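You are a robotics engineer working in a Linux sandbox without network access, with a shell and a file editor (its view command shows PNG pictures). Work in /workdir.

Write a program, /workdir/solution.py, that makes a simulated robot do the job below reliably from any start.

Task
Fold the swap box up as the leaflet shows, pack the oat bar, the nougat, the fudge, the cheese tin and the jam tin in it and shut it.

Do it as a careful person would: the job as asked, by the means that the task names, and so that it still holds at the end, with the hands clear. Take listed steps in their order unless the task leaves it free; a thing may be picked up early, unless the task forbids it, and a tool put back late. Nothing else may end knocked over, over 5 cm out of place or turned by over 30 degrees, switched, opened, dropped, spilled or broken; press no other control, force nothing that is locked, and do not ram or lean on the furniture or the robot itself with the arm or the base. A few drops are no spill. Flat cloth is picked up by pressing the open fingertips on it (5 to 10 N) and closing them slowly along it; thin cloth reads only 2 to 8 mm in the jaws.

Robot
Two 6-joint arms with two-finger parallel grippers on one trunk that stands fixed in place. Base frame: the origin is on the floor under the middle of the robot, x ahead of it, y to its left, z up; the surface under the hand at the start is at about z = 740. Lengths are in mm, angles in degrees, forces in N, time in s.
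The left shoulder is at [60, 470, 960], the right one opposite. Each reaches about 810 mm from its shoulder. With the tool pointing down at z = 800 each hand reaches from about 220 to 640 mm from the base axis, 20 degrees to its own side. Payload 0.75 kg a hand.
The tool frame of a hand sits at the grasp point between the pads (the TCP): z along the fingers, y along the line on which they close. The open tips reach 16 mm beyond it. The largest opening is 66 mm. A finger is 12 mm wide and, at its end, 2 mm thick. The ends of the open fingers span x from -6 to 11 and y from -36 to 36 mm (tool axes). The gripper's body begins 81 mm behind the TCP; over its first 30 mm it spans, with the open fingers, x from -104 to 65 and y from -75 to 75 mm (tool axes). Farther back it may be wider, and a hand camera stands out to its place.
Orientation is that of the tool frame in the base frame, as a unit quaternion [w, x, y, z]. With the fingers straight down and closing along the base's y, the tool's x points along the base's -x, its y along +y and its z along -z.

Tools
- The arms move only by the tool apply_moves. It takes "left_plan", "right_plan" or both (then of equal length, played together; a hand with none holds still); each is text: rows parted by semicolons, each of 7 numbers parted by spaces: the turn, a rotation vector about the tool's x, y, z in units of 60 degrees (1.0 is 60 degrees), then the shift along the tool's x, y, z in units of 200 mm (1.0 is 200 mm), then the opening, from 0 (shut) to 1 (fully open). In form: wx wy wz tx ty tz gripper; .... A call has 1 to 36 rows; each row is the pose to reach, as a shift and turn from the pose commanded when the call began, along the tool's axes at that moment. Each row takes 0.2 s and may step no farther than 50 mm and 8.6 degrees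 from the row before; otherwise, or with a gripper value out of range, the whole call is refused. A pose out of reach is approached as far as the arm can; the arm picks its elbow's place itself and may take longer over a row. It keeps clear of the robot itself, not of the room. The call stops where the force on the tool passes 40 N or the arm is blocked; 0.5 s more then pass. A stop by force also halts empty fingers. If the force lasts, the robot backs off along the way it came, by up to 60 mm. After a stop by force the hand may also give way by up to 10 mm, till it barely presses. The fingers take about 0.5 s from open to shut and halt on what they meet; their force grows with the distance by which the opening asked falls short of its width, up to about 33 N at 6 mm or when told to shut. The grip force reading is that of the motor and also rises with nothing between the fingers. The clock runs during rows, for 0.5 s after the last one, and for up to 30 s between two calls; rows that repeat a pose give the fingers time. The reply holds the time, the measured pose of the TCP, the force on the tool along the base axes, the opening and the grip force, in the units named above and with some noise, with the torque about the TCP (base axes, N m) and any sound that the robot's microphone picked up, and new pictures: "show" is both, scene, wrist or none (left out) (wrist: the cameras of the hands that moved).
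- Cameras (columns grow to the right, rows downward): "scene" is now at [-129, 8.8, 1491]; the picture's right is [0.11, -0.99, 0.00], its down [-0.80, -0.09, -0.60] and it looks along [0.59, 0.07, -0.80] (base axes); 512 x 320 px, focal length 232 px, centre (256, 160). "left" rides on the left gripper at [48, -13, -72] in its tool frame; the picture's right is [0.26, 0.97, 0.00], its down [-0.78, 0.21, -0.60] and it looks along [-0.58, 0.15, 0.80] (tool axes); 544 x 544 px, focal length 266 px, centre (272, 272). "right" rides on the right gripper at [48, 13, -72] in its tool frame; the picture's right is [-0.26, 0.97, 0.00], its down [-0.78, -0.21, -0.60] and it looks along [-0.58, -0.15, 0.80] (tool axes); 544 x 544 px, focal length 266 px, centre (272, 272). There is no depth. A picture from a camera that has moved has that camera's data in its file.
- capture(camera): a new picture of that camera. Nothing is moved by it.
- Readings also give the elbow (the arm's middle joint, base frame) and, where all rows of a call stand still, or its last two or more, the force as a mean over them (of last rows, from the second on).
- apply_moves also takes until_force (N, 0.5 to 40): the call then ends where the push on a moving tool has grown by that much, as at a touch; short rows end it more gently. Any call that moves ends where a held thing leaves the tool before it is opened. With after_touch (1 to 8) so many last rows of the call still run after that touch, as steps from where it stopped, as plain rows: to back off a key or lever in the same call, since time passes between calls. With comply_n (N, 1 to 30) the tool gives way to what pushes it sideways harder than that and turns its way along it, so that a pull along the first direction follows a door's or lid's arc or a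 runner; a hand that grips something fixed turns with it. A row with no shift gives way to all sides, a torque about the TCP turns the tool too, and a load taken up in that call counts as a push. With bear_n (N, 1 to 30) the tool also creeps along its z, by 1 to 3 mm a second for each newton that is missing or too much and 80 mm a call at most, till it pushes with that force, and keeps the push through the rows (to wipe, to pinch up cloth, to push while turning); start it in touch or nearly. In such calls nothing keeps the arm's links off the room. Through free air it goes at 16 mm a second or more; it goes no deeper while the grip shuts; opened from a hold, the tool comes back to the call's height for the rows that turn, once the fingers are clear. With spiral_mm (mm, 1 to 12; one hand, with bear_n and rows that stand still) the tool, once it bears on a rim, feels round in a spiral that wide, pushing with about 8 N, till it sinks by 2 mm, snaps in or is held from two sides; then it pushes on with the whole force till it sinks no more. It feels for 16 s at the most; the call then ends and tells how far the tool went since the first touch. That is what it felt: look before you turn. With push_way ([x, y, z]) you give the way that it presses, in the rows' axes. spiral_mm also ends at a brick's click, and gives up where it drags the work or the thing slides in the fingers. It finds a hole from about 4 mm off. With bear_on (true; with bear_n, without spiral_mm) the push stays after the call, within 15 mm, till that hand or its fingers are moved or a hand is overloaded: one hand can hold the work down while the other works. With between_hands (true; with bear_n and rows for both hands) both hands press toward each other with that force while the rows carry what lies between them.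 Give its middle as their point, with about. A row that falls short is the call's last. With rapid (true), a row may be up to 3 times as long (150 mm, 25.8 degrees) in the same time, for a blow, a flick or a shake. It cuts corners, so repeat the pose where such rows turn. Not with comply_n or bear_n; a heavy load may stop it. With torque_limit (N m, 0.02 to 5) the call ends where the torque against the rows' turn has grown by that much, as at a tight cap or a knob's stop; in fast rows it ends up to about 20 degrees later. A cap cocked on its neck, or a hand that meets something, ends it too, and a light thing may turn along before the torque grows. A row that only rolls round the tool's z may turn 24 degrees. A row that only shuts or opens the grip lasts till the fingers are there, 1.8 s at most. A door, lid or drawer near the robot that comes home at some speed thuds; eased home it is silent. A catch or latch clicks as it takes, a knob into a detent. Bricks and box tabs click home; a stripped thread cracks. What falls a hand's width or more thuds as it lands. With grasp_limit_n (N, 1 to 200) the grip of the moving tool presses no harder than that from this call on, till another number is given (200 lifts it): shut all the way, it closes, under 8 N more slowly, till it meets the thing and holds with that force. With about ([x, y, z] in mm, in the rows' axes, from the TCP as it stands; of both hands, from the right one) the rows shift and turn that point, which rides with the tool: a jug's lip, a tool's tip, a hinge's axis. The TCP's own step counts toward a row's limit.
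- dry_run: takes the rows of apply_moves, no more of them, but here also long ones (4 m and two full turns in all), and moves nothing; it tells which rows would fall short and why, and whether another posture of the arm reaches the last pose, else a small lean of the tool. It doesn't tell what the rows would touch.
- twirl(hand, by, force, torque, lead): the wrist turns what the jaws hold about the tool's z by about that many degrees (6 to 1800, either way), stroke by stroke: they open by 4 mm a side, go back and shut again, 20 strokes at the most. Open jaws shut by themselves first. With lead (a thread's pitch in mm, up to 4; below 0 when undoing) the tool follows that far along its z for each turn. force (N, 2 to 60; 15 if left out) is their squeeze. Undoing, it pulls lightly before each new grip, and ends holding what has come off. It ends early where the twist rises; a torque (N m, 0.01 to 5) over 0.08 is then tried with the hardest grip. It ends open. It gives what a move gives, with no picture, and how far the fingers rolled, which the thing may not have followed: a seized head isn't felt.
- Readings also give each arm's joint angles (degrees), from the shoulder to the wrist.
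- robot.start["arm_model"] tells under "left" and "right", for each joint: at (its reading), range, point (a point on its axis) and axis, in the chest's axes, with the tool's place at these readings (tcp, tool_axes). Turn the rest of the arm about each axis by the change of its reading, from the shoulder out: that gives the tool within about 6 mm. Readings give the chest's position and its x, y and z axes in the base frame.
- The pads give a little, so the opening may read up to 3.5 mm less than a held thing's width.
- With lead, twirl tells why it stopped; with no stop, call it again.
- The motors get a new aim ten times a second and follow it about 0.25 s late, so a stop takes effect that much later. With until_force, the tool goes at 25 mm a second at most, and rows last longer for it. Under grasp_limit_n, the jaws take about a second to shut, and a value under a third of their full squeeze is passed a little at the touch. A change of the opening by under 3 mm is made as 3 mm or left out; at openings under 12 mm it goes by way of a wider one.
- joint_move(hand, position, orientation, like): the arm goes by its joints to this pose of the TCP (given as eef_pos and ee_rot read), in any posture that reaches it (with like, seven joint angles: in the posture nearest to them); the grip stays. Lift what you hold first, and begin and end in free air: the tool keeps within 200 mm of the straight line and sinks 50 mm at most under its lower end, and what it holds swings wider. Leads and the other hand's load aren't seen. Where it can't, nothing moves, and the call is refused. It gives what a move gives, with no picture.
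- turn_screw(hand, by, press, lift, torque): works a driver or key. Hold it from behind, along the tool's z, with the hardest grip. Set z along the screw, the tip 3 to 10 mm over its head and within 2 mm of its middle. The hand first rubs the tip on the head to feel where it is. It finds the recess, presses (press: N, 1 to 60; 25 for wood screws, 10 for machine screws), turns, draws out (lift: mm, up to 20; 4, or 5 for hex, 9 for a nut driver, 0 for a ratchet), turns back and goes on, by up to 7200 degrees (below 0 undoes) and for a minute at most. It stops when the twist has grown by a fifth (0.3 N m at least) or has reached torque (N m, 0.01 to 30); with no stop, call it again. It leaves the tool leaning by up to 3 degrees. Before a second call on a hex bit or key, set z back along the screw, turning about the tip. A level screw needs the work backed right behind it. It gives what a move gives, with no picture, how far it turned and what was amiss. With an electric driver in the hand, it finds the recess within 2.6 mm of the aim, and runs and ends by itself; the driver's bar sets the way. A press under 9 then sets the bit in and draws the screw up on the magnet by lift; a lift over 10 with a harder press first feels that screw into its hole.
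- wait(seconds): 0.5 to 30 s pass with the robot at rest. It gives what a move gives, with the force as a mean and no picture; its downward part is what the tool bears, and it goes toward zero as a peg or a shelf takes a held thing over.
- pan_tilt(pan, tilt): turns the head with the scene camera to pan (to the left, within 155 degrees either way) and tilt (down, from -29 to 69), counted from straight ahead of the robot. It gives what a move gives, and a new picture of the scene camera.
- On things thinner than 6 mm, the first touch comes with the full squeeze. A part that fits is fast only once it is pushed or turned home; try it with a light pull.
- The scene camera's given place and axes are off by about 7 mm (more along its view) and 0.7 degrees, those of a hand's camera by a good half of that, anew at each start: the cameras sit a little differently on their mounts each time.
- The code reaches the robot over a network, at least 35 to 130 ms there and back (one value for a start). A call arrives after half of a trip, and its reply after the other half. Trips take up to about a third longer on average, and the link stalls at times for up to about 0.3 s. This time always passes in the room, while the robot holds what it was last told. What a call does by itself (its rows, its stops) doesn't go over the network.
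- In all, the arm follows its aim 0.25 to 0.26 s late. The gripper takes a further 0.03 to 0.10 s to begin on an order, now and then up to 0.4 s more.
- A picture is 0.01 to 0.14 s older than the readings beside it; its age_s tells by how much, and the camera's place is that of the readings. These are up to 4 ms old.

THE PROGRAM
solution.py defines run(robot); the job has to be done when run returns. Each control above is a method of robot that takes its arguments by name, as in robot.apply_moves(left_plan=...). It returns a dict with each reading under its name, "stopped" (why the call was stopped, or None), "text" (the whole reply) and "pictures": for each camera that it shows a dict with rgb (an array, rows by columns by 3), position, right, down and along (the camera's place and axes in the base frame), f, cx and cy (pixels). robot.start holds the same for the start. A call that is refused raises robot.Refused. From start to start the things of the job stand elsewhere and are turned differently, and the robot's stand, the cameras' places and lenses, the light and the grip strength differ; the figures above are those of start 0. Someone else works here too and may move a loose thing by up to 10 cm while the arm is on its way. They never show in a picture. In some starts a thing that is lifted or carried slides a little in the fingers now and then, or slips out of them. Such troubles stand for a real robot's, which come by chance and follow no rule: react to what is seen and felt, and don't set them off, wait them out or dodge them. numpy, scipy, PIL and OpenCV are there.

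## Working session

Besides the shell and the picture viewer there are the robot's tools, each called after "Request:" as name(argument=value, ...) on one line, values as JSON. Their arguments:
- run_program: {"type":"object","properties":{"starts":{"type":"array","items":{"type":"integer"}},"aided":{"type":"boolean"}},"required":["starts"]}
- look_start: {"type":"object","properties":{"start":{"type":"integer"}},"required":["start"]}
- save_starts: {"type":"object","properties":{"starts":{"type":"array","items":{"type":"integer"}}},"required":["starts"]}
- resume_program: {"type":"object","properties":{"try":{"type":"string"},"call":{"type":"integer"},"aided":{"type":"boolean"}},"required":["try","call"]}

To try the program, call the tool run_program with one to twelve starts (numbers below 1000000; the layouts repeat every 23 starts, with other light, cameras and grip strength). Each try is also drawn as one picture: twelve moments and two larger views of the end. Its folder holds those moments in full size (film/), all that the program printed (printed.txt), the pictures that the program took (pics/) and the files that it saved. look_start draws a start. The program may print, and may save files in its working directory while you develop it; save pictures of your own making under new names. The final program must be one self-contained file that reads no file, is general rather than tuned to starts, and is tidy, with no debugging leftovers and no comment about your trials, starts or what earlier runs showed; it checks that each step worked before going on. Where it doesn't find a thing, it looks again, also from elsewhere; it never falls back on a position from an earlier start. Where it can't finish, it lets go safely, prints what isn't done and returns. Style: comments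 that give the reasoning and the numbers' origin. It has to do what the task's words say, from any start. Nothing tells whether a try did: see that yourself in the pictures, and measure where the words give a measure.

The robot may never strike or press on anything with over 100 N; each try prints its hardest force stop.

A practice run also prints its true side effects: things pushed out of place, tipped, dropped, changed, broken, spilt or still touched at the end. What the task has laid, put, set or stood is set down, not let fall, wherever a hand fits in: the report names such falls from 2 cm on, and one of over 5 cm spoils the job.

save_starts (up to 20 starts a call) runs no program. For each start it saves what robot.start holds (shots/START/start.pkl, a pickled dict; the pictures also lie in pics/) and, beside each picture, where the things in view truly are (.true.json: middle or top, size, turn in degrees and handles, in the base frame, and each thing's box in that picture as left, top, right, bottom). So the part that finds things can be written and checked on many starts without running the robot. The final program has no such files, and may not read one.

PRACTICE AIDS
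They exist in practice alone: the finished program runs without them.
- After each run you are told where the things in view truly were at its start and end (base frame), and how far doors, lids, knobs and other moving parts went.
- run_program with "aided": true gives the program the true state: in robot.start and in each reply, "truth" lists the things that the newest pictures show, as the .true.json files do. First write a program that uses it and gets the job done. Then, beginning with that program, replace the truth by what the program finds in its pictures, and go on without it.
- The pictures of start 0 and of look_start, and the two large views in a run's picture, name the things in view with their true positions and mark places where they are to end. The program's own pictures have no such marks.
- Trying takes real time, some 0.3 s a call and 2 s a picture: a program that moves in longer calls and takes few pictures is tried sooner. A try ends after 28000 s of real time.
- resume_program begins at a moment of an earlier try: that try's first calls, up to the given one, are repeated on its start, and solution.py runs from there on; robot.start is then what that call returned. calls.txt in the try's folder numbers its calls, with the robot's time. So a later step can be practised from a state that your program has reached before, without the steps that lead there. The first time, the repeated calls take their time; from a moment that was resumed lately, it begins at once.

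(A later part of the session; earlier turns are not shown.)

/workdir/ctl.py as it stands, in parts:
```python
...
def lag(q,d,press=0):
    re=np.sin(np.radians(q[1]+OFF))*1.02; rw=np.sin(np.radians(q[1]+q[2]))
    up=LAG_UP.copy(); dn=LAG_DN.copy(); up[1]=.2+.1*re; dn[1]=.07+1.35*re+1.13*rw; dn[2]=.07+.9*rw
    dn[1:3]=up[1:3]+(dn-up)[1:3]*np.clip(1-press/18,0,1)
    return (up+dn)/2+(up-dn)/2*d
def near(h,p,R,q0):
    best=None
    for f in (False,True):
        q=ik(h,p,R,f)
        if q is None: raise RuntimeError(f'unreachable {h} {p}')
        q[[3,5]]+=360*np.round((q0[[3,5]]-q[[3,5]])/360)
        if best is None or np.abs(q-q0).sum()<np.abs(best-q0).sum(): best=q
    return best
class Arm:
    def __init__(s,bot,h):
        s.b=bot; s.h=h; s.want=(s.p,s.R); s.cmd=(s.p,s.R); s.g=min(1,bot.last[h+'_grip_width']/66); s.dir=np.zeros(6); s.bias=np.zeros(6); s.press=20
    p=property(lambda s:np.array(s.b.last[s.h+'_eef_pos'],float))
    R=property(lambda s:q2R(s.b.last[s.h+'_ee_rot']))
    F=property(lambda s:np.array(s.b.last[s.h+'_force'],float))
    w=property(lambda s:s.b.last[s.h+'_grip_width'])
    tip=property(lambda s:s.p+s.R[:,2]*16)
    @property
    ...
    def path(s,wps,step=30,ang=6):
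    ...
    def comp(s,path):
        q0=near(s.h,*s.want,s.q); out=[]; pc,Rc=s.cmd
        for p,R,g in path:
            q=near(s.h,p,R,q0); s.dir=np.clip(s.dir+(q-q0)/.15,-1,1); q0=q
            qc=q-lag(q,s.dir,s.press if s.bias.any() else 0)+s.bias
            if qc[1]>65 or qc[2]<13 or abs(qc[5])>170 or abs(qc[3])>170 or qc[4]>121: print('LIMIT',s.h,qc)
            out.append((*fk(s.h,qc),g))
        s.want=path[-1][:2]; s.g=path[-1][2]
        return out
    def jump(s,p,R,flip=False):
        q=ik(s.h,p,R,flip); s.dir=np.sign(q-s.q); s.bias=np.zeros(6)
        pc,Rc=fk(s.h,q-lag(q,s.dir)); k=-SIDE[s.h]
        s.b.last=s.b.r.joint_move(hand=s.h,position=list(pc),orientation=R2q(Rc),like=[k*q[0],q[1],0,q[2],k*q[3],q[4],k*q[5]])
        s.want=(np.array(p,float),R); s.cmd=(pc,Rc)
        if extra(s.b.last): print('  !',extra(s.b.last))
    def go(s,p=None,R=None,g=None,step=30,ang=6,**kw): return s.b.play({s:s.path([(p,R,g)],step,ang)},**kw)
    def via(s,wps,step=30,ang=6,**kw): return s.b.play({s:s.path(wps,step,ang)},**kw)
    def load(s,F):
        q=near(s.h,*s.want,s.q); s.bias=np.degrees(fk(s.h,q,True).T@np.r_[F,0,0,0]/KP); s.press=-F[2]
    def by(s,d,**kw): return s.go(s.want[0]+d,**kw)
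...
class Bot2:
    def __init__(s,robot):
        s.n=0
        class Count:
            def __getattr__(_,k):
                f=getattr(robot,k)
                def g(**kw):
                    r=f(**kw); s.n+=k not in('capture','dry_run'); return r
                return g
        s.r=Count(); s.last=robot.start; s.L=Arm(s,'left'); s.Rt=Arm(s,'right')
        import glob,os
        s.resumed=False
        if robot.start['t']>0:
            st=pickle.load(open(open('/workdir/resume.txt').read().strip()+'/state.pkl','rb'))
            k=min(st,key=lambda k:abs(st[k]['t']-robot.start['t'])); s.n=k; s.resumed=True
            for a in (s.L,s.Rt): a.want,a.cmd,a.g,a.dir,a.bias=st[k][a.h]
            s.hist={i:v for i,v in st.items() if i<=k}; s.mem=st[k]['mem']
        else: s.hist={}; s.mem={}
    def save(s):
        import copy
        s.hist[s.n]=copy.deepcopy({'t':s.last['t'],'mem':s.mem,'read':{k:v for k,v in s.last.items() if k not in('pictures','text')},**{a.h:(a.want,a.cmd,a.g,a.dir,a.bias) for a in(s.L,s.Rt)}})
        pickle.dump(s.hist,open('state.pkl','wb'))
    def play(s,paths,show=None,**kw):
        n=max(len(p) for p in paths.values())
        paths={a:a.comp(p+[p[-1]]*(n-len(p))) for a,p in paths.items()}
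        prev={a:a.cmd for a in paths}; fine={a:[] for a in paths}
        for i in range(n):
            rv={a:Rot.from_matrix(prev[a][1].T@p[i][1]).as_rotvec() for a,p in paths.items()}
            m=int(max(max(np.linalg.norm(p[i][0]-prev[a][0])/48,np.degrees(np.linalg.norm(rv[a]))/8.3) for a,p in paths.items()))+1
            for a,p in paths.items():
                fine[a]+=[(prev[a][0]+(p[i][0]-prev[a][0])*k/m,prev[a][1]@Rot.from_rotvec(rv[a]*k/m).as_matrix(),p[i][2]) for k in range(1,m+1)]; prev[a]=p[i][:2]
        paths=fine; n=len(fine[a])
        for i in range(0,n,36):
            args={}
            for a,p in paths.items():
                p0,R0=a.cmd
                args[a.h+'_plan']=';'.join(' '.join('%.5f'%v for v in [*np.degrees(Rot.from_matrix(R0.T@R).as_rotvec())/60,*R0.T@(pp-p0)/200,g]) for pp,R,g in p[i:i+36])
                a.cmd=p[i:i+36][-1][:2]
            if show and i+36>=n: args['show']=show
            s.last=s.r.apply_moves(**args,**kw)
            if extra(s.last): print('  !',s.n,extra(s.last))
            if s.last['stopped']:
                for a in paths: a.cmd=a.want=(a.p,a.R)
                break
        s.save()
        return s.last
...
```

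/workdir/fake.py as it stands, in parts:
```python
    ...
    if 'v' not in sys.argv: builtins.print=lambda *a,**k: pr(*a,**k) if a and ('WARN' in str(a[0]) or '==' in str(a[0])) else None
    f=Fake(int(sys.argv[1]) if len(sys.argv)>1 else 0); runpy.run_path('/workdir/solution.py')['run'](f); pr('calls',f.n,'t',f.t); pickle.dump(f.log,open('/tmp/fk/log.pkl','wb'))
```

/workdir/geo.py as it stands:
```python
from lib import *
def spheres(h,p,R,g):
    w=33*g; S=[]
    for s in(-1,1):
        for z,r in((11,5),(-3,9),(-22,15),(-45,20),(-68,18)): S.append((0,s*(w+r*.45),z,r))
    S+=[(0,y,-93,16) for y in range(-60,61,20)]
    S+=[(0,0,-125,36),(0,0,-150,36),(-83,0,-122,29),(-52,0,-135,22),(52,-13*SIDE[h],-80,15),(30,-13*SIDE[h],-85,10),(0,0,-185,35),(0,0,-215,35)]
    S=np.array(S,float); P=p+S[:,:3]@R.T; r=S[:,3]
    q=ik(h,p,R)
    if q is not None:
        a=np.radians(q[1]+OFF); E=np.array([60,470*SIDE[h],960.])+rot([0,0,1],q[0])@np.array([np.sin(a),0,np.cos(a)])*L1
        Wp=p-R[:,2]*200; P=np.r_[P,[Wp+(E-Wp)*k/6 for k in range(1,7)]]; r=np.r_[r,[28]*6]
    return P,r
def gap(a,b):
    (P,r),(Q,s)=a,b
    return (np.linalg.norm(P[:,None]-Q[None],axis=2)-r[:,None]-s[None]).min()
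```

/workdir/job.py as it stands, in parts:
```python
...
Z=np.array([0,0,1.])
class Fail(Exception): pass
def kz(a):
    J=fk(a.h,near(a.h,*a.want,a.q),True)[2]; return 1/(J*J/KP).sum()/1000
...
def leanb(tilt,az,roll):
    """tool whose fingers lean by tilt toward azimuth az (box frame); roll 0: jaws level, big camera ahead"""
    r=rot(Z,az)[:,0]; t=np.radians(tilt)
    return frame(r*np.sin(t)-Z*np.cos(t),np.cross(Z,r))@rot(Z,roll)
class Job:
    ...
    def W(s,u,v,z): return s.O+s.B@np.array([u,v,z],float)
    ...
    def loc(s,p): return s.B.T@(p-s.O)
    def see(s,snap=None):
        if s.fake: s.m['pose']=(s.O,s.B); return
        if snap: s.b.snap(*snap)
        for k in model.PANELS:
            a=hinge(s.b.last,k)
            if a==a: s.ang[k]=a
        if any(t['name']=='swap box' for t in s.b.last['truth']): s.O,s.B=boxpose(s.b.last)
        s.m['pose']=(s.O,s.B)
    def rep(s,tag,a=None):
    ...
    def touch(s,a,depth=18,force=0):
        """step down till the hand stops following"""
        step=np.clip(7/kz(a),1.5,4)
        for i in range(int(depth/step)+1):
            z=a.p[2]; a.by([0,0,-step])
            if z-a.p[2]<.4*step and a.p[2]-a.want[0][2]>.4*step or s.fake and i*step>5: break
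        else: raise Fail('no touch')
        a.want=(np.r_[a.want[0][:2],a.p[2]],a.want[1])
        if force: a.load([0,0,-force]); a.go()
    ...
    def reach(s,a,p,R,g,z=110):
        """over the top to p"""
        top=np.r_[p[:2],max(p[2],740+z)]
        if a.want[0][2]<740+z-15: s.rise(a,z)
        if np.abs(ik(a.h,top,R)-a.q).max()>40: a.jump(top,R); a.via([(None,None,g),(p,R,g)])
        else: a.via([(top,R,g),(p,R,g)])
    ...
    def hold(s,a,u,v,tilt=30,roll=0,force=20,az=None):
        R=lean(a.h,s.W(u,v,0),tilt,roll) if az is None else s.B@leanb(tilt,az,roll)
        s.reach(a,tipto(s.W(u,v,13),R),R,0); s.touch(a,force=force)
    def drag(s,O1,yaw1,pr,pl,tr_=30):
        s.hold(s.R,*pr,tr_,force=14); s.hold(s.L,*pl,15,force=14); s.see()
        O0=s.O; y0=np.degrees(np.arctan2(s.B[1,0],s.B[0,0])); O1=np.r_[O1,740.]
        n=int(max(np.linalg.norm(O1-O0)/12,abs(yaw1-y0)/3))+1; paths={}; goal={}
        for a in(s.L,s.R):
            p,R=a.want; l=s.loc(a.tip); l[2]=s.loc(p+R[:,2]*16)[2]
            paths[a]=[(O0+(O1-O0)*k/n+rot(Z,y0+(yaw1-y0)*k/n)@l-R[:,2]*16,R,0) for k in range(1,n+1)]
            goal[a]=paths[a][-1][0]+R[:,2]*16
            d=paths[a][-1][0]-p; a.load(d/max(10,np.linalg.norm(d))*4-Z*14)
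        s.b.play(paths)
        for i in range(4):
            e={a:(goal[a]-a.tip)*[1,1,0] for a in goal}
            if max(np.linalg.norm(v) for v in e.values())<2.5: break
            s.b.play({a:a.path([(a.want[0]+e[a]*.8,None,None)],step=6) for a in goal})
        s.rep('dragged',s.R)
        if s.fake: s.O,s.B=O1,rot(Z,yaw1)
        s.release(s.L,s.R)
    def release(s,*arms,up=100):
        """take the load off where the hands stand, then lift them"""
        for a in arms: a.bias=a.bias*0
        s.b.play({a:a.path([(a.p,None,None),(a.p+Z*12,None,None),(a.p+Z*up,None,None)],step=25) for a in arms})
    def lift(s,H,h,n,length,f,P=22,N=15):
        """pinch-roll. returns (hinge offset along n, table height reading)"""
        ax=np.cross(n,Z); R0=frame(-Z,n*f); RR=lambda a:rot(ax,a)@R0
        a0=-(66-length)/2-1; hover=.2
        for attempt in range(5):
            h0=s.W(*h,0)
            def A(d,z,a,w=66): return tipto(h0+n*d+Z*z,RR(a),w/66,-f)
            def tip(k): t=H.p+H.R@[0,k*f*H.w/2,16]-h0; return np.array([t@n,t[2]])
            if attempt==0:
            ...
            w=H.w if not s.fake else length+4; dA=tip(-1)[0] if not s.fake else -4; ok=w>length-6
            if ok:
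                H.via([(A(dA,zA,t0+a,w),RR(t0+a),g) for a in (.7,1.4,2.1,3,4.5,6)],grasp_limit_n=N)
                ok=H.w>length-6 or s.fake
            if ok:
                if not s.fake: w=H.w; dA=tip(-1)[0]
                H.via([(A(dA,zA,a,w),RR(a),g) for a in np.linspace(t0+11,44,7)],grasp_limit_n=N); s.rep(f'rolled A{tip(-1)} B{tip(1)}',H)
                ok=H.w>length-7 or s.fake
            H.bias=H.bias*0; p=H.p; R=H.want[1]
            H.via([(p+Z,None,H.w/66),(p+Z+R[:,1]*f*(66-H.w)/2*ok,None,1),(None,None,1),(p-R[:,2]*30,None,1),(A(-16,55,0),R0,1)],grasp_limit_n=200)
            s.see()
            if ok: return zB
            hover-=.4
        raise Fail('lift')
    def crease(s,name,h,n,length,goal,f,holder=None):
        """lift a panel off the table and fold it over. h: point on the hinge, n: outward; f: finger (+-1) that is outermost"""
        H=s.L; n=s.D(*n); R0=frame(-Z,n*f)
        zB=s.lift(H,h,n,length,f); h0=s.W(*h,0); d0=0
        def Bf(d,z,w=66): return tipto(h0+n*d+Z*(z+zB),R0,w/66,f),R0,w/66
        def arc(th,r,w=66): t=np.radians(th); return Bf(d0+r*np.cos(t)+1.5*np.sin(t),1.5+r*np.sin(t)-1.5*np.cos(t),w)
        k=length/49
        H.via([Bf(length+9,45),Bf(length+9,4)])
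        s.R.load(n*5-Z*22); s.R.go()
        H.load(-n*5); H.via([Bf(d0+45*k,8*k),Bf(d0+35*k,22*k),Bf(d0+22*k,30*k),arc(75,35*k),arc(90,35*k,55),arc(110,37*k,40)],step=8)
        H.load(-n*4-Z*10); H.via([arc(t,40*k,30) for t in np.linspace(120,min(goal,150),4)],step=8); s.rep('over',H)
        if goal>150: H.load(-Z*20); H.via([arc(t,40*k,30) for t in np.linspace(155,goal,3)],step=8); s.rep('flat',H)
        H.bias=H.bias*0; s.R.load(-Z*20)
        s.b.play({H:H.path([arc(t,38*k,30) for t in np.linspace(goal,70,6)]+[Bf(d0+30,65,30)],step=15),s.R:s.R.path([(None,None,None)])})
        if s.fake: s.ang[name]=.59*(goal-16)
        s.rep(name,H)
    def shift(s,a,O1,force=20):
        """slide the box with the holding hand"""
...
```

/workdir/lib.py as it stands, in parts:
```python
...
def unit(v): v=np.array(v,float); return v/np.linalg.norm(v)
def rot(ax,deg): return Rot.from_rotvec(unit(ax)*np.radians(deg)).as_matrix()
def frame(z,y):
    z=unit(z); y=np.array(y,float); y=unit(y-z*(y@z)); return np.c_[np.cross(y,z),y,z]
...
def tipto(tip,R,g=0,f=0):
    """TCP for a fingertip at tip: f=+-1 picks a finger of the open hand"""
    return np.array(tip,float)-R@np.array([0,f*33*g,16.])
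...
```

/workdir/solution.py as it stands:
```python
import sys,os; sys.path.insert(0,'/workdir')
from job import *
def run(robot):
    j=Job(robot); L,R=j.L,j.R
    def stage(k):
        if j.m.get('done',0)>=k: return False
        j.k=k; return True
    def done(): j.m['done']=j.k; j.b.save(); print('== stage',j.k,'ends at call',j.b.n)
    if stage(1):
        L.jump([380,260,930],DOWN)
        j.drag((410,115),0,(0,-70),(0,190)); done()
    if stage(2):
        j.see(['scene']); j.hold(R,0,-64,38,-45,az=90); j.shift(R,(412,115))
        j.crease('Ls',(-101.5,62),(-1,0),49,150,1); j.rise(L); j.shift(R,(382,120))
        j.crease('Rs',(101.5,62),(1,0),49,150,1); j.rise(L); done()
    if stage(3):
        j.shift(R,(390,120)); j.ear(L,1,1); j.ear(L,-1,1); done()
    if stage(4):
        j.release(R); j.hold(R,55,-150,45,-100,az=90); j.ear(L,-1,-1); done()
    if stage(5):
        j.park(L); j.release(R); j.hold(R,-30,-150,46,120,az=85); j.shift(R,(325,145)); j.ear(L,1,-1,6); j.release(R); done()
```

```bash
cd /workdir
python3 - <<'E'
s=open('ctl.py').read()
s=s.replace("""        q0=near(s.h,*s.want,s.q); out=[]; pc,Rc=s.cmd
        for p,R,g in path:
""","""        q0=near(s.h,*s.want,s.q); out=[]; pc,Rc=s.cmd; b0,p0=s.on; p1=s.press if s.bias.any() else 0
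        for i,(p,R,g) in enumerate(path):
            k=min(1,(i+1)/min(3,len(path))); s.on=(b0+(s.bias-b0)*k,p0+(p1-p0)*k)
""")
s=s.replace("qc=q-lag(q,s.dir,s.press if s.bias.any() else 0)+s.bias","qc=q-lag(q,s.dir,s.on[1])+s.on[0]")
s=s.replace("s.press=20\n","s.press=20; s.on=(np.zeros(6),0)\n",1)
s=s.replace("s.dir=np.sign(q-s.q); s.bias=np.zeros(6)","s.dir=np.sign(q-s.q); s.bias=np.zeros(6); s.on=(np.zeros(6),0)")
s=s.replace("""        n=max(len(p) for p in paths.values())
        paths={a:a.comp""","""        n=max(max(len(p),3*(np.abs(a.on[0]-a.bias).max()>.3)) for a,p in paths.items())
        paths={a:a.comp""")
s=s.replace("a.want,a.cmd,a.g,a.dir,a.bias=st[k][a.h]","a.want,a.cmd,a.g,a.dir,a.bias,a.on,a.press=st[k][a.h]").replace("(a.want,a.cmd,a.g,a.dir,a.bias) for","(a.want,a.cmd,a.g,a.dir,a.bias,a.on,a.press) for")
s=s.replace("""            if s.last['stopped']:
                for a in paths: a.cmd=a.want=(a.p,a.R)
                break""","""            if s.last['stopped'] or 'out of reach' in s.last['text']:
                for a in (s.L,s.Rt): a.cmd=a.want=(a.p,a.R); a.bias=np.zeros(6); a.on=(a.bias,0)
                s.save(); raise Fail('stopped')""")
s=s.replace("class Arm:","class Fail(Exception): pass\nclass Arm:").replace("raise RuntimeError(","raise Fail(")
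s=s.replace("            if qc[1]>65 or qc[2]<13 or abs(qc[5])>170 or abs(qc[3])>170 or qc[4]>121: print('LIMIT',s.h,qc)\n","            if qc[1]>67 or qc[2]<13 or abs(qc[5])>170 or abs(qc[3])>170 or qc[4]>121: lim=qc\n")
s=s.replace("b0,p0=s.on;","lim=None; b0,p0=s.on;").replace("        s.want=path[-1][:2]; s.g","        if lim is not None: print('LIMIT',s.h,lim)\n        s.want=path[-1][:2]; s.g")
open('ctl.py','w').write(s)
s=open('job.py').read()
s=s.replace("class Fail(Exception): pass\n","")
s=s.replace("P=22,N=15","P=24,N=10")
old=s[s.index("            H.bias=H.bias*0; p=H.p; R=H.want[1]"):s.index("            s.see()\n            if ok: return zB")]
s=s.replace(old,"""            H.bias=H.bias*0; p=H.p; R=H.want[1]; q=p+Z+R[:,1]*f*(66-H.w)/2
            H.via([(p,None,g),(p,None,g),(p+Z,None,g),(q,None,1),(None,None,1),(None,None,1),(q-R[:,2]*30,None,1),(A(-16,55,0),R0,1)])
""")
s=s.replace("H.via([Bf(length+9,45),Bf(length+9,4)])","H.via([Bf(length+9,45),Bf(length+9,4)],grasp_limit_n=200)")
a=s.index("    def drag("); b=s.index("    def release(")
s=s[:a]+'''    def turn(s,yaw1=0):
        """the right hand is the pivot, the left swings the lid"""
        for attempt in range(3):
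            s.see(); d=yaw1-np.degrees(np.arctan2(s.B[1,0],s.B[0,0]))
            if abs(d)<2.5: break
            if attempt==0: s.R.load(-Z*10); s.R.go(); s.hold(s.L,0,170,15,force=14)
            c=s.R.tip; p,R=s.L.want; t=s.L.tip; n=int(abs(d)/2)+1
            s.L.load(unit(np.cross(Z,t-c))*np.sign(d)*5-Z*14)
            s.L.via([(p+(rot(Z,d*k/n)-np.eye(3))@((t-c)*[1,1,0]),R,0) for k in range(1,n+1)])
            if s.fake: s.B=rot(Z,d)@s.B; s.O=s.O+(rot(Z,d)-np.eye(3))@((s.O-c)*[1,1,0])
            s.rep('turned',s.L)
        if s.L.bias.any(): s.release(s.L); s.R.load(-Z*20); s.R.go()
'''+s[b:]
s=s.replace("[(a.p,None,None),(a.p+Z*12,None,None)","[(a.p,None,None)]*3+[(a.p+Z*12,None,None)")
open('job.py','w').write(s)
s=open('solution.py').read()
s=s.replace("""        j.drag((410,115),0,(0,-70),(0,190)); done()""","""        j.hold(R,0,-64,38,-45,az=90-np.degrees(np.arctan2(j.B[1,0],j.B[0,0]))); j.shift(R,(412,115)); j.turn(); done()""").replace("j.see(['scene']); j.hold(R,0,-64,38,-45,az=90); ","j.see(['scene']); ")
open('solution.py','w').write(s)
E
python3 fake.py 0
```

```text
== stage 1 ends at call 19
== stage 2 ends at call 69
== stage 3 ends at call 83
== stage 4 ends at call 96
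  WARN call 98 {'table right': np.float64(-2.0)}
  WARN call 114 {'table right': np.float64(7.0)}
== stage 5 ends at call 114
calls 114 t 183.19999999999902
```

Request:
run_program(starts=[0], aided=true)

```text
start 0: the program crashed; ended at 11 s after 8 calls; force stops 1, the hardest at 40 N; side effects: swap box is still touched; picture: runs/031_start0/film.png
truly, at the start (base frame, mm): swap box middle [438.0, 59.0, 741.0], turned 7.0 degrees; oat bar middle [308.0, -228.0, 749.0], turned -107.0 degrees; swap box inside top [438.0, 61.0, 743.0], turned 7.0 degrees; nougat middle [391.0, -214.0, 749.0], turned -106.0 degrees; fudge middle [455.0, -247.0, 748.0], turned -93.0 degrees; cheese tin middle [252.0, -349.0, 749.0], turned -81.0 degrees; jam tin middle [475.0, -328.0, 749.0], turned -88.0 degrees; swap box left side middle [313.0, 44.0, 741.0], turned to 0.0 degrees (shut 90.0, open 0.0); swap box left front ear middle [327.0, -73.0, 741.0], turned to -0.0 degrees (shut 90.0, open 0.0); swap box front wall middle [452.0, -56.0, 741.0], turned to -0.0 degrees (shut 90.0, open 0.0); swap box wall top middle [455.0, -84.0, 741.0], turned to -0.0 degrees (shut 90.0, open 0.0); swap box left back ear middle [299.0, 159.0, 741.0], turned to 0.0 degrees (shut 90.0, open 0.0); swap box inner wall middle [459.0, -111.0, 741.0], turned to 0.0 degrees (shut 90.0, open 0.0); swap box back wall middle [424.0, 175.0, 741.0], turned to -0.0 degrees (shut 90.0, open 0.0); swap box right side middle [563.0, 74.0, 741.0], turned to 0.0 degrees (shut 90.0, open 0.0); swap box right front ear middle [577.0, -42.0, 741.0], turned to -0.0 degrees (shut 90.0, open 0.0)
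truly, at the end (base frame, mm): swap box middle [433.0, 71.0, 742.0], turned 6.0 degrees; oat bar middle [308.0, -228.0, 749.0], turned -107.0 degrees; swap box inside top [433.0, 72.0, 743.0], turned 6.0 degrees; nougat middle [391.0, -214.0, 749.0], turned -106.0 degrees; fudge middle [455.0, -247.0, 748.0], turned -93.0 degrees; cheese tin middle [252.0, -349.0, 749.0], turned -81.0 degrees; jam tin middle [475.0, -328.0, 749.0], turned -88.0 degrees; swap box front wall middle [446.0, -45.0, 742.0], turned to 0.1 degrees (shut 90.0, open 0.0); swap box wall top middle [449.0, -73.0, 742.0], turned to -0.0 degrees (shut 90.0, open 0.0); swap box inner wall middle [452.0, -100.0, 742.0], turned to -0.0 degrees (shut 90.0, open 0.0); swap box right front ear middle [571.0, -32.0, 742.0], turned to 0.1 degrees (shut 90.0, open 0.0); swap box left front ear middle [321.0, -60.0, 742.0], turned to 0.2 degrees (shut 90.0, open 0.0); swap box right side middle [558.0, 85.0, 742.0], turned to 0.2 degrees (shut 90.0, open 0.0); swap box left side middle [308.0, 57.0, 742.0], turned to 0.3 degrees (shut 90.0, open 0.0); swap box back wall middle [420.0, 186.0, 742.0], turned to -0.0 degrees (shut 90.0, open 0.0); swap box lid middle [408.0, 297.0, 741.0], turned to 0.0 degrees (shut 90.0, open 0.0)
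truly, parts that move: swap box left side turns from 90 (shut) to 0 (open) degrees: 0 at the start, 0 to 0.3 on the way, 0.3 at the end; swap box left front ear turns from 90 (shut) to 0 (open) degrees: -0 at the start, -0 to 0.2 on the way, 0.2 at the end; swap box front wall turns from 90 (shut) to 0 (open) degrees: -0 at the start, -0 to 0.1 on the way, 0.1 at the end; swap box wall top turns from 90 (shut) to 0 (open) degrees: -0 at the start, -0 to -0 on the way, -0 at the end; swap box left back ear turns from 90 (shut) to 0 (open) degrees: 0 at the start, 0 to 0 on the way, 0 at the end; swap box inner wall turns from 90 (shut) to 0 (open) degrees: 0 at the start, 0 to 0 on the way, -0 at the end; swap box back wall turns from 90 (shut) to 0 (open) degrees: -0 at the start, -0 to -0 on the way, -0 at the end; swap box right side turns from 90 (shut) to 0 (open) degrees: 0 at the start, 0 to 0.2 on the way, 0.2 at the end
  ! 8 stopped in row 4 (right hand): the force on the tool passed its limit at 40 N (the readings are from after the stop); the commanded pose is now the measured one
Traceback (most recent call last):
  File "solution.py", line 11, in run
    j.hold(R,0,-64,38,-45,az=90-np.degrees(np.arctan2(j.B[1,0],j.B[0,0]))); j.shift(R,(412,115)); j.turn(); done()
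                                                                            ~~~~~~~^^^^^^^^^^^^^
  File "/workdir/job.py", line 132, in shift
    goal=a.p+d; u=unit(d); a.load(u*6-Z*force); a.go(np.r_[goal[:2],a.want[0][2]],step=10)
                                                ~~~~^^^^^^^^^^^^^^^^^^^^^^^^^^^^^^^^^^^^^^
  File "/workdir/ctl.py", line 56, in go
    def go(s,p=None,R=None,g=None,step=30,ang=6,**kw): return s.b.play({s:s.path([(p,R,g)],step,ang)},**kw)
                                                              ~~~~~~~~^^^^^^^^^^^^^^^^^^^^^^^^^^^^^^^^^^^^^
  File "/workdir/ctl.py", line 106, in play
    s.save(); raise Fail('stopped')
              ^^^^^^^^^^^^^^^^^^^^^
ctl.Fail: stopped
```

```bash
cd /workdir && cp solution.py chain.py && cat > solution.py <<'E'
import sys,os; sys.path.insert(0,'/workdir')
from job import *
def run(robot):
    j=Job(robot); L,R=j.L,j.R
    Rr=leanb(38,90,-45); j.reach(R,tipto(j.W(0,-64,22),Rr),Rr,0); j.rep('over',R)
    def bear(a,wps,n,step=10,**kw):
        a.via(wps,step=step,bear_n=n,push_way=list(a.cmd[1].T@-Z),**kw); j.rep('bear %d t%.1f tip%s'%(n,j.b.last['t'],j.loc(a.tip)),a)
    bear(R,[(None,None,None)]*10,10)
    bear(R,[(None,None,None)]*5,10)
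    for d in ([-30,60,0],[40,0,0],[-50,-20,0],[0,-40,0]):
        R.load(unit(d)*5); bear(R,[(R.want[0]+d,None,None)]+[(None,None,None)]*2,10)
    R.bias=R.bias*0
    bear(R,[(None,None,None)]*8,22,bear_on=True)
    L.jump([380,260,930],DOWN); j.rep('left moved',R)
    L.by([20,0,0]); j.rep('left moved',R)
    R.by(Z*5); j.rep('up5',R)
    R.by(Z*40); j.rep('up40',R)
    Rr=frame(-Z,[1,0,0]); j.reach(L,tipto(j.W(60,70,20),Rr),Rr,1); j.rep('over',L)
    bear(L,[(None,None,None)]*12,22)
    for d in ([-30,0,0],[30,0,0]):
        bear(L,[(L.want[0]+d,None,None)],22,step=4)
    L.by(Z*40); j.rep('up40',L)
E
python3 fake.py 0
```

```text
  WARN call 1 {'hands': np.float64(-4.0)}
  WARN call 2 {'hands': np.float64(-4.0)}
  WARN call 8 {'hands': np.float64(10.0)}
  WARN call 9 {'hands': np.float64(13.0)}
calls 19 t 32.79999999999996
```

Request:
run_program(starts=[0], aided=true)

```text
start 0: the program crashed; ended at 0 s after 1 calls; force stops 0; side effects: none; picture: runs/032_start0/film.png
truly, at the start (base frame, mm): swap box middle [438.0, 59.0, 741.0], turned 7.0 degrees; oat bar middle [308.0, -228.0, 749.0], turned -107.0 degrees; swap box inside top [438.0, 61.0, 743.0], turned 7.0 degrees; nougat middle [391.0, -214.0, 749.0], turned -106.0 degrees; fudge middle [455.0, -247.0, 748.0], turned -93.0 degrees; cheese tin middle [252.0, -349.0, 749.0], turned -81.0 degrees; jam tin middle [475.0, -328.0, 749.0], turned -88.0 degrees; swap box left side middle [313.0, 44.0, 741.0], turned to 0.0 degrees (shut 90.0, open 0.0); swap box left front ear middle [327.0, -73.0, 741.0], turned to -0.0 degrees (shut 90.0, open 0.0); swap box front wall middle [452.0, -56.0, 741.0], turned to -0.0 degrees (shut 90.0, open 0.0); swap box wall top middle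 [455.0, -84.0, 741.0], turned to -0.0 degrees (shut 90.0, open 0.0); swap box left back ear middle [299.0, 159.0, 741.0], turned to 0.0 degrees (shut 90.0, open 0.0); swap box inner wall middle [459.0, -111.0, 741.0], turned to 0.0 degrees (shut 90.0, open 0.0); swap box back wall middle [424.0, 175.0, 741.0], turned to -0.0 degrees (shut 90.0, open 0.0); swap box right side middle [563.0, 74.0, 741.0], turned to 0.0 degrees (shut 90.0, open 0.0); swap box right front ear middle [577.0, -42.0, 741.0], turned to -0.0 degrees (shut 90.0, open 0.0)
truly, at the end (base frame, mm): swap box middle [438.0, 59.0, 741.0], turned 7.0 degrees; oat bar middle [308.0, -228.0, 749.0], turned -107.0 degrees; swap box inside top [438.0, 61.0, 743.0], turned 7.0 degrees; nougat middle [391.0, -214.0, 749.0], turned -106.0 degrees; fudge middle [455.0, -247.0, 748.0], turned -93.0 degrees; cheese tin middle [252.0, -349.0, 749.0], turned -81.0 degrees; jam tin middle [475.0, -328.0, 749.0], turned -88.0 degrees; swap box left side middle [313.0, 44.0, 741.0], turned to 0.0 degrees (shut 90.0, open 0.0); swap box left front ear middle [327.0, -73.0, 741.0], turned to -0.0 degrees (shut 90.0, open 0.0); swap box front wall middle [452.0, -56.0, 741.0], turned to -0.0 degrees (shut 90.0, open 0.0); swap box wall top middle [455.0, -84.0, 741.0], turned to -0.0 degrees (shut 90.0, open 0.0); swap box left back ear middle [299.0, 159.0, 741.0], turned to 0.0 degrees (shut 90.0, open 0.0); swap box inner wall middle [459.0, -111.0, 741.0], turned to 0.0 degrees (shut 90.0, open 0.0); swap box back wall middle [424.0, 175.0, 741.0], turned to -0.0 degrees (shut 90.0, open 0.0); swap box right side middle [563.0, 74.0, 741.0], turned to 0.0 degrees (shut 90.0, open 0.0); swap box right front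 ear middle [577.0, -42.0, 741.0], turned to -0.0 degrees (shut 90.0, open 0.0)
truly, parts that move: swap box left side turns from 90 (shut) to 0 (open) degrees: 0 at the start, 0 to 0 on the way, 0 at the end; swap box left front ear turns from 90 (shut) to 0 (open) degrees: -0 at the start, -0 to -0 on the way, -0 at the end; swap box front wall turns from 90 (shut) to 0 (open) degrees: -0 at the start, -0 to -0 on the way, -0 at the end; swap box wall top turns from 90 (shut) to 0 (open) degrees: -0 at the start, -0 to -0 on the way, -0 at the end; swap box left back ear turns from 90 (shut) to 0 (open) degrees: 0 at the start, 0 to 0 on the way, 0 at the end; swap box inner wall turns from 90 (shut) to 0 (open) degrees: 0 at the start, 0 to 0 on the way, 0 at the end; swap box back wall turns from 90 (shut) to 0 (open) degrees: -0 at the start, -0 to -0 on the way, -0 at the end; swap box right side turns from 90 (shut) to 0 (open) degrees: 0 at the start, 0 to 0 on the way, 0 at the end
Traceback (most recent call last):
  File "solution.py", line 5, in run
    Rr=leanb(38,90,-45); j.reach(R,tipto(j.W(0,-64,22),Rr),Rr,0); j.rep('over',R)
                         ~~~~~~~^^^^^^^^^^^^^^^^^^^^^^^^^^^^^^^^
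  File "/workdir/job.py", line 54, in reach
    if np.abs(ik(a.h,top,R)-a.q).max()>40: a.jump(top,R); a.via([(None,None,g),(p,R,g)])
                                           ~~~~~~^^^^^^^
  File "/workdir/ctl.py", line 53, in jump
    s.b.last=s.b.r.joint_move(hand=s.h,position=list(pc),orientation=R2q(Rc),like=[k*q[0],q[1],0,q[2],k*q[3],q[4],k*q[5]])
             ~~~~~~~~~~~~~~~~^^^^^^^^^^^^^^^^^^^^^^^^^^^^^^^^^^^^^^^^^^^^^^^^^^^^^^^^^^^^^^^^^^^^^^^^^^^^^^^^^^^^^^^^^^^^^
  File "/workdir/ctl.py", line 70, in g
    r=f(**kw); s.n+=k not in('capture','dry_run'); return r
Refused: it found no way there; nothing moved
```

```bash
cd /workdir && sed -i 's/    Rr=leanb(38,90,-45); j.reach/    j.park(L); Rr=leanb(38,90,-45); j.reach/' solution.py && python3 fake.py 0
```

```text
calls 20 t 34.799999999999976
```

Request:
run_program(starts=[0], aided=true)

```text
start 0: the program ran to its end; ended at 36 s after 20 calls; force stops 0; side effects: none; picture: runs/033_start0/film.png
truly, at the start (base frame, mm): swap box middle [438.0, 59.0, 741.0], turned 7.0 degrees; oat bar middle [308.0, -228.0, 749.0], turned -107.0 degrees; swap box inside top [438.0, 61.0, 743.0], turned 7.0 degrees; nougat middle [391.0, -214.0, 749.0], turned -106.0 degrees; fudge middle [455.0, -247.0, 748.0], turned -93.0 degrees; cheese tin middle [252.0, -349.0, 749.0], turned -81.0 degrees; jam tin middle [475.0, -328.0, 749.0], turned -88.0 degrees; swap box left side middle [313.0, 44.0, 741.0], turned to 0.0 degrees (shut 90.0, open 0.0); swap box left front ear middle [327.0, -73.0, 741.0], turned to -0.0 degrees (shut 90.0, open 0.0); swap box front wall middle [452.0, -56.0, 741.0], turned to -0.0 degrees (shut 90.0, open 0.0); swap box wall top middle [455.0, -84.0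, 741.0], turned to -0.0 degrees (shut 90.0, open 0.0); swap box left back ear middle [299.0, 159.0, 741.0], turned to 0.0 degrees (shut 90.0, open 0.0); swap box inner wall middle [459.0, -111.0, 741.0], turned to 0.0 degrees (shut 90.0, open 0.0); swap box back wall middle [424.0, 175.0, 741.0], turned to -0.0 degrees (shut 90.0, open 0.0); swap box right side middle [563.0, 74.0, 741.0], turned to 0.0 degrees (shut 90.0, open 0.0); swap box right front ear middle [577.0, -42.0, 741.0], turned to -0.0 degrees (shut 90.0, open 0.0)
truly, at the end (base frame, mm): swap box middle [410.0, 61.0, 741.0], turned 3.0 degrees; oat bar middle [308.0, -228.0, 749.0], turned -107.0 degrees; swap box inside top [410.0, 62.0, 743.0], turned 3.0 degrees; nougat middle [391.0, -214.0, 749.0], turned -106.0 degrees; fudge middle [455.0, -247.0, 748.0], turned -93.0 degrees; cheese tin middle [252.0, -349.0, 749.0], turned -81.0 degrees; jam tin middle [475.0, -328.0, 749.0], turned -88.0 degrees; swap box front wall middle [416.0, -55.0, 742.0], turned to 0.4 degrees (shut 90.0, open 0.0); swap box wall top middle [417.0, -83.0, 742.0], turned to 0.0 degrees (shut 90.0, open 0.0); swap box back wall middle [404.0, 177.0, 742.0], turned to 0.2 degrees (shut 90.0, open 0.0); swap box right back ear middle [530.0, 183.0, 742.0], turned to 0.2 degrees (shut 90.0, open 0.0); swap box inner wall middle [418.0, -111.0, 742.0], turned to 0.0 degrees (shut 90.0, open 0.0); swap box right side middle [536.0, 67.0, 742.0], turned to 0.3 degrees (shut 90.0, open 0.0); swap box left front ear middle [290.0, -63.0, 742.0], turned to 0.2 degrees (shut 90.0, open 0.0); swap box right front ear middle [541.0, -50.0, 742.0], turned to 0.2 degrees (shut 90.0, open 0.0); swap box left side middle [284.0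, 54.0, 742.0], turned to 0.4 degrees (shut 90.0, open 0.0)
truly, parts that move: swap box left side turns from 90 (shut) to 0 (open) degrees: 0 at the start, 0 to 0.4 on the way, 0.4 at the end; swap box left front ear turns from 90 (shut) to 0 (open) degrees: -0 at the start, -0 to 0.2 on the way, 0.2 at the end; swap box front wall turns from 90 (shut) to 0 (open) degrees: -0 at the start, -0 to 0.4 on the way, 0.4 at the end; swap box wall top turns from 90 (shut) to 0 (open) degrees: -0 at the start, -0 to -0 on the way, 0 at the end; swap box left back ear turns from 90 (shut) to 0 (open) degrees: 0 at the start, 0 to 0 on the way, 0 at the end; swap box inner wall turns from 90 (shut) to 0 (open) degrees: 0 at the start, 0 to 0 on the way, 0 at the end; swap box back wall turns from 90 (shut) to 0 (open) degrees: -0 at the start, -0 to 0.3 on the way, 0.2 at the end; swap box right side turns from 90 (shut) to 0 (open) degrees: 0 at the start, 0 to 0.3 on the way, 0.3 at the end
#3 over e[-0.2  0.3 -2.4] F[-7 -5  4] w0 box[438, 59, 741]y7t0
#4 bear 10 t9.1 tip[  3.7 -59.2   5.4] e[  3.6   4.6 -16.8] F[-9 -7 13] w0 box[442, 64, 741]y7t0
#5 bear 10 t10.6 tip[ -0.8 -63.5   5.4] e[  3.7   4.8 -16.8] F[-7 -7 14] w0 box[442, 64, 741]y7t0
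#6 bear 10 t13.0 tip[-24.4   4.4   5.8] e[  1.8   9.4 -16.4] F[ -4 -10  13] w0 box[414, 128, 741]y5t0
#7 bear 10 t14.8 tip[ 47.4 -76.2   5.3] e[ 11.6  -1.4 -16.9] F[-14  -5  12] w0 box[456, 119, 741]y10t0
#8 bear 10 t16.9 tip[-47.9 -65.8   5.7] e[ 15.    8.4 -16.8] F[10  3 12] w0 box[417, 111, 741]y5t0
#9 bear 10 t18.7 tip[-12.5 -96.3   5.4] e[  8.4  17.3 -17.1] F[ 4 11 13] w0 box[411, 80, 741]y4t0
#10 bear 22 t20.8 tip[ -2.3 -65.2   5.2] e[  9.1  17.8 -17.5] F[-7 -7 28] w0 box[412, 81, 741]y4t0
#11 left moved e[  9.2  17.9 -17.5] F[-7 -7 27] w0 box[412, 81, 741]y4t0
#12 left moved e[  9.2  17.9 -17.5] F[-7 -7 27] w0 box[412, 81, 741]y4t0
#13 up5 e[  9.1  17.9 -22.3] F[ 0  2 20] w0 box[412, 81, 741]y4t0
#14 up40 e[ -0.7   0.2 -61. ] F[ 8  8 -6] w0 box[405, 65, 741]y3t0
#16 over e[-1.4 -1.  -0.8] F[ 1 -1  3] w66 box[405, 65, 742]y3t0
#17 bear 22 t30.3 tip[60.1 67.4  4.2] e[ -0.   -2.6 -15.8] F[-5  5 22] w66 box[406, 64, 741]y3t0
#18 bear 22 t32.5 tip[58.2 70.5  6.9] e[ 28.4  -2.1 -13.2] F[13 -5 21] w65 box[406, 64, 741]y3t0
#19 bear 22 t34.7 tip[62.7 65.6  4.4] e[  3.8  -5.9 -15.6] F[-13  13  27] w66 box[410, 60, 741]y3t0
#20 up40 e[  3.9  -0.6 -31.9] F[ 9 -9 -5] w66 box[410, 61, 741]y3t0
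```

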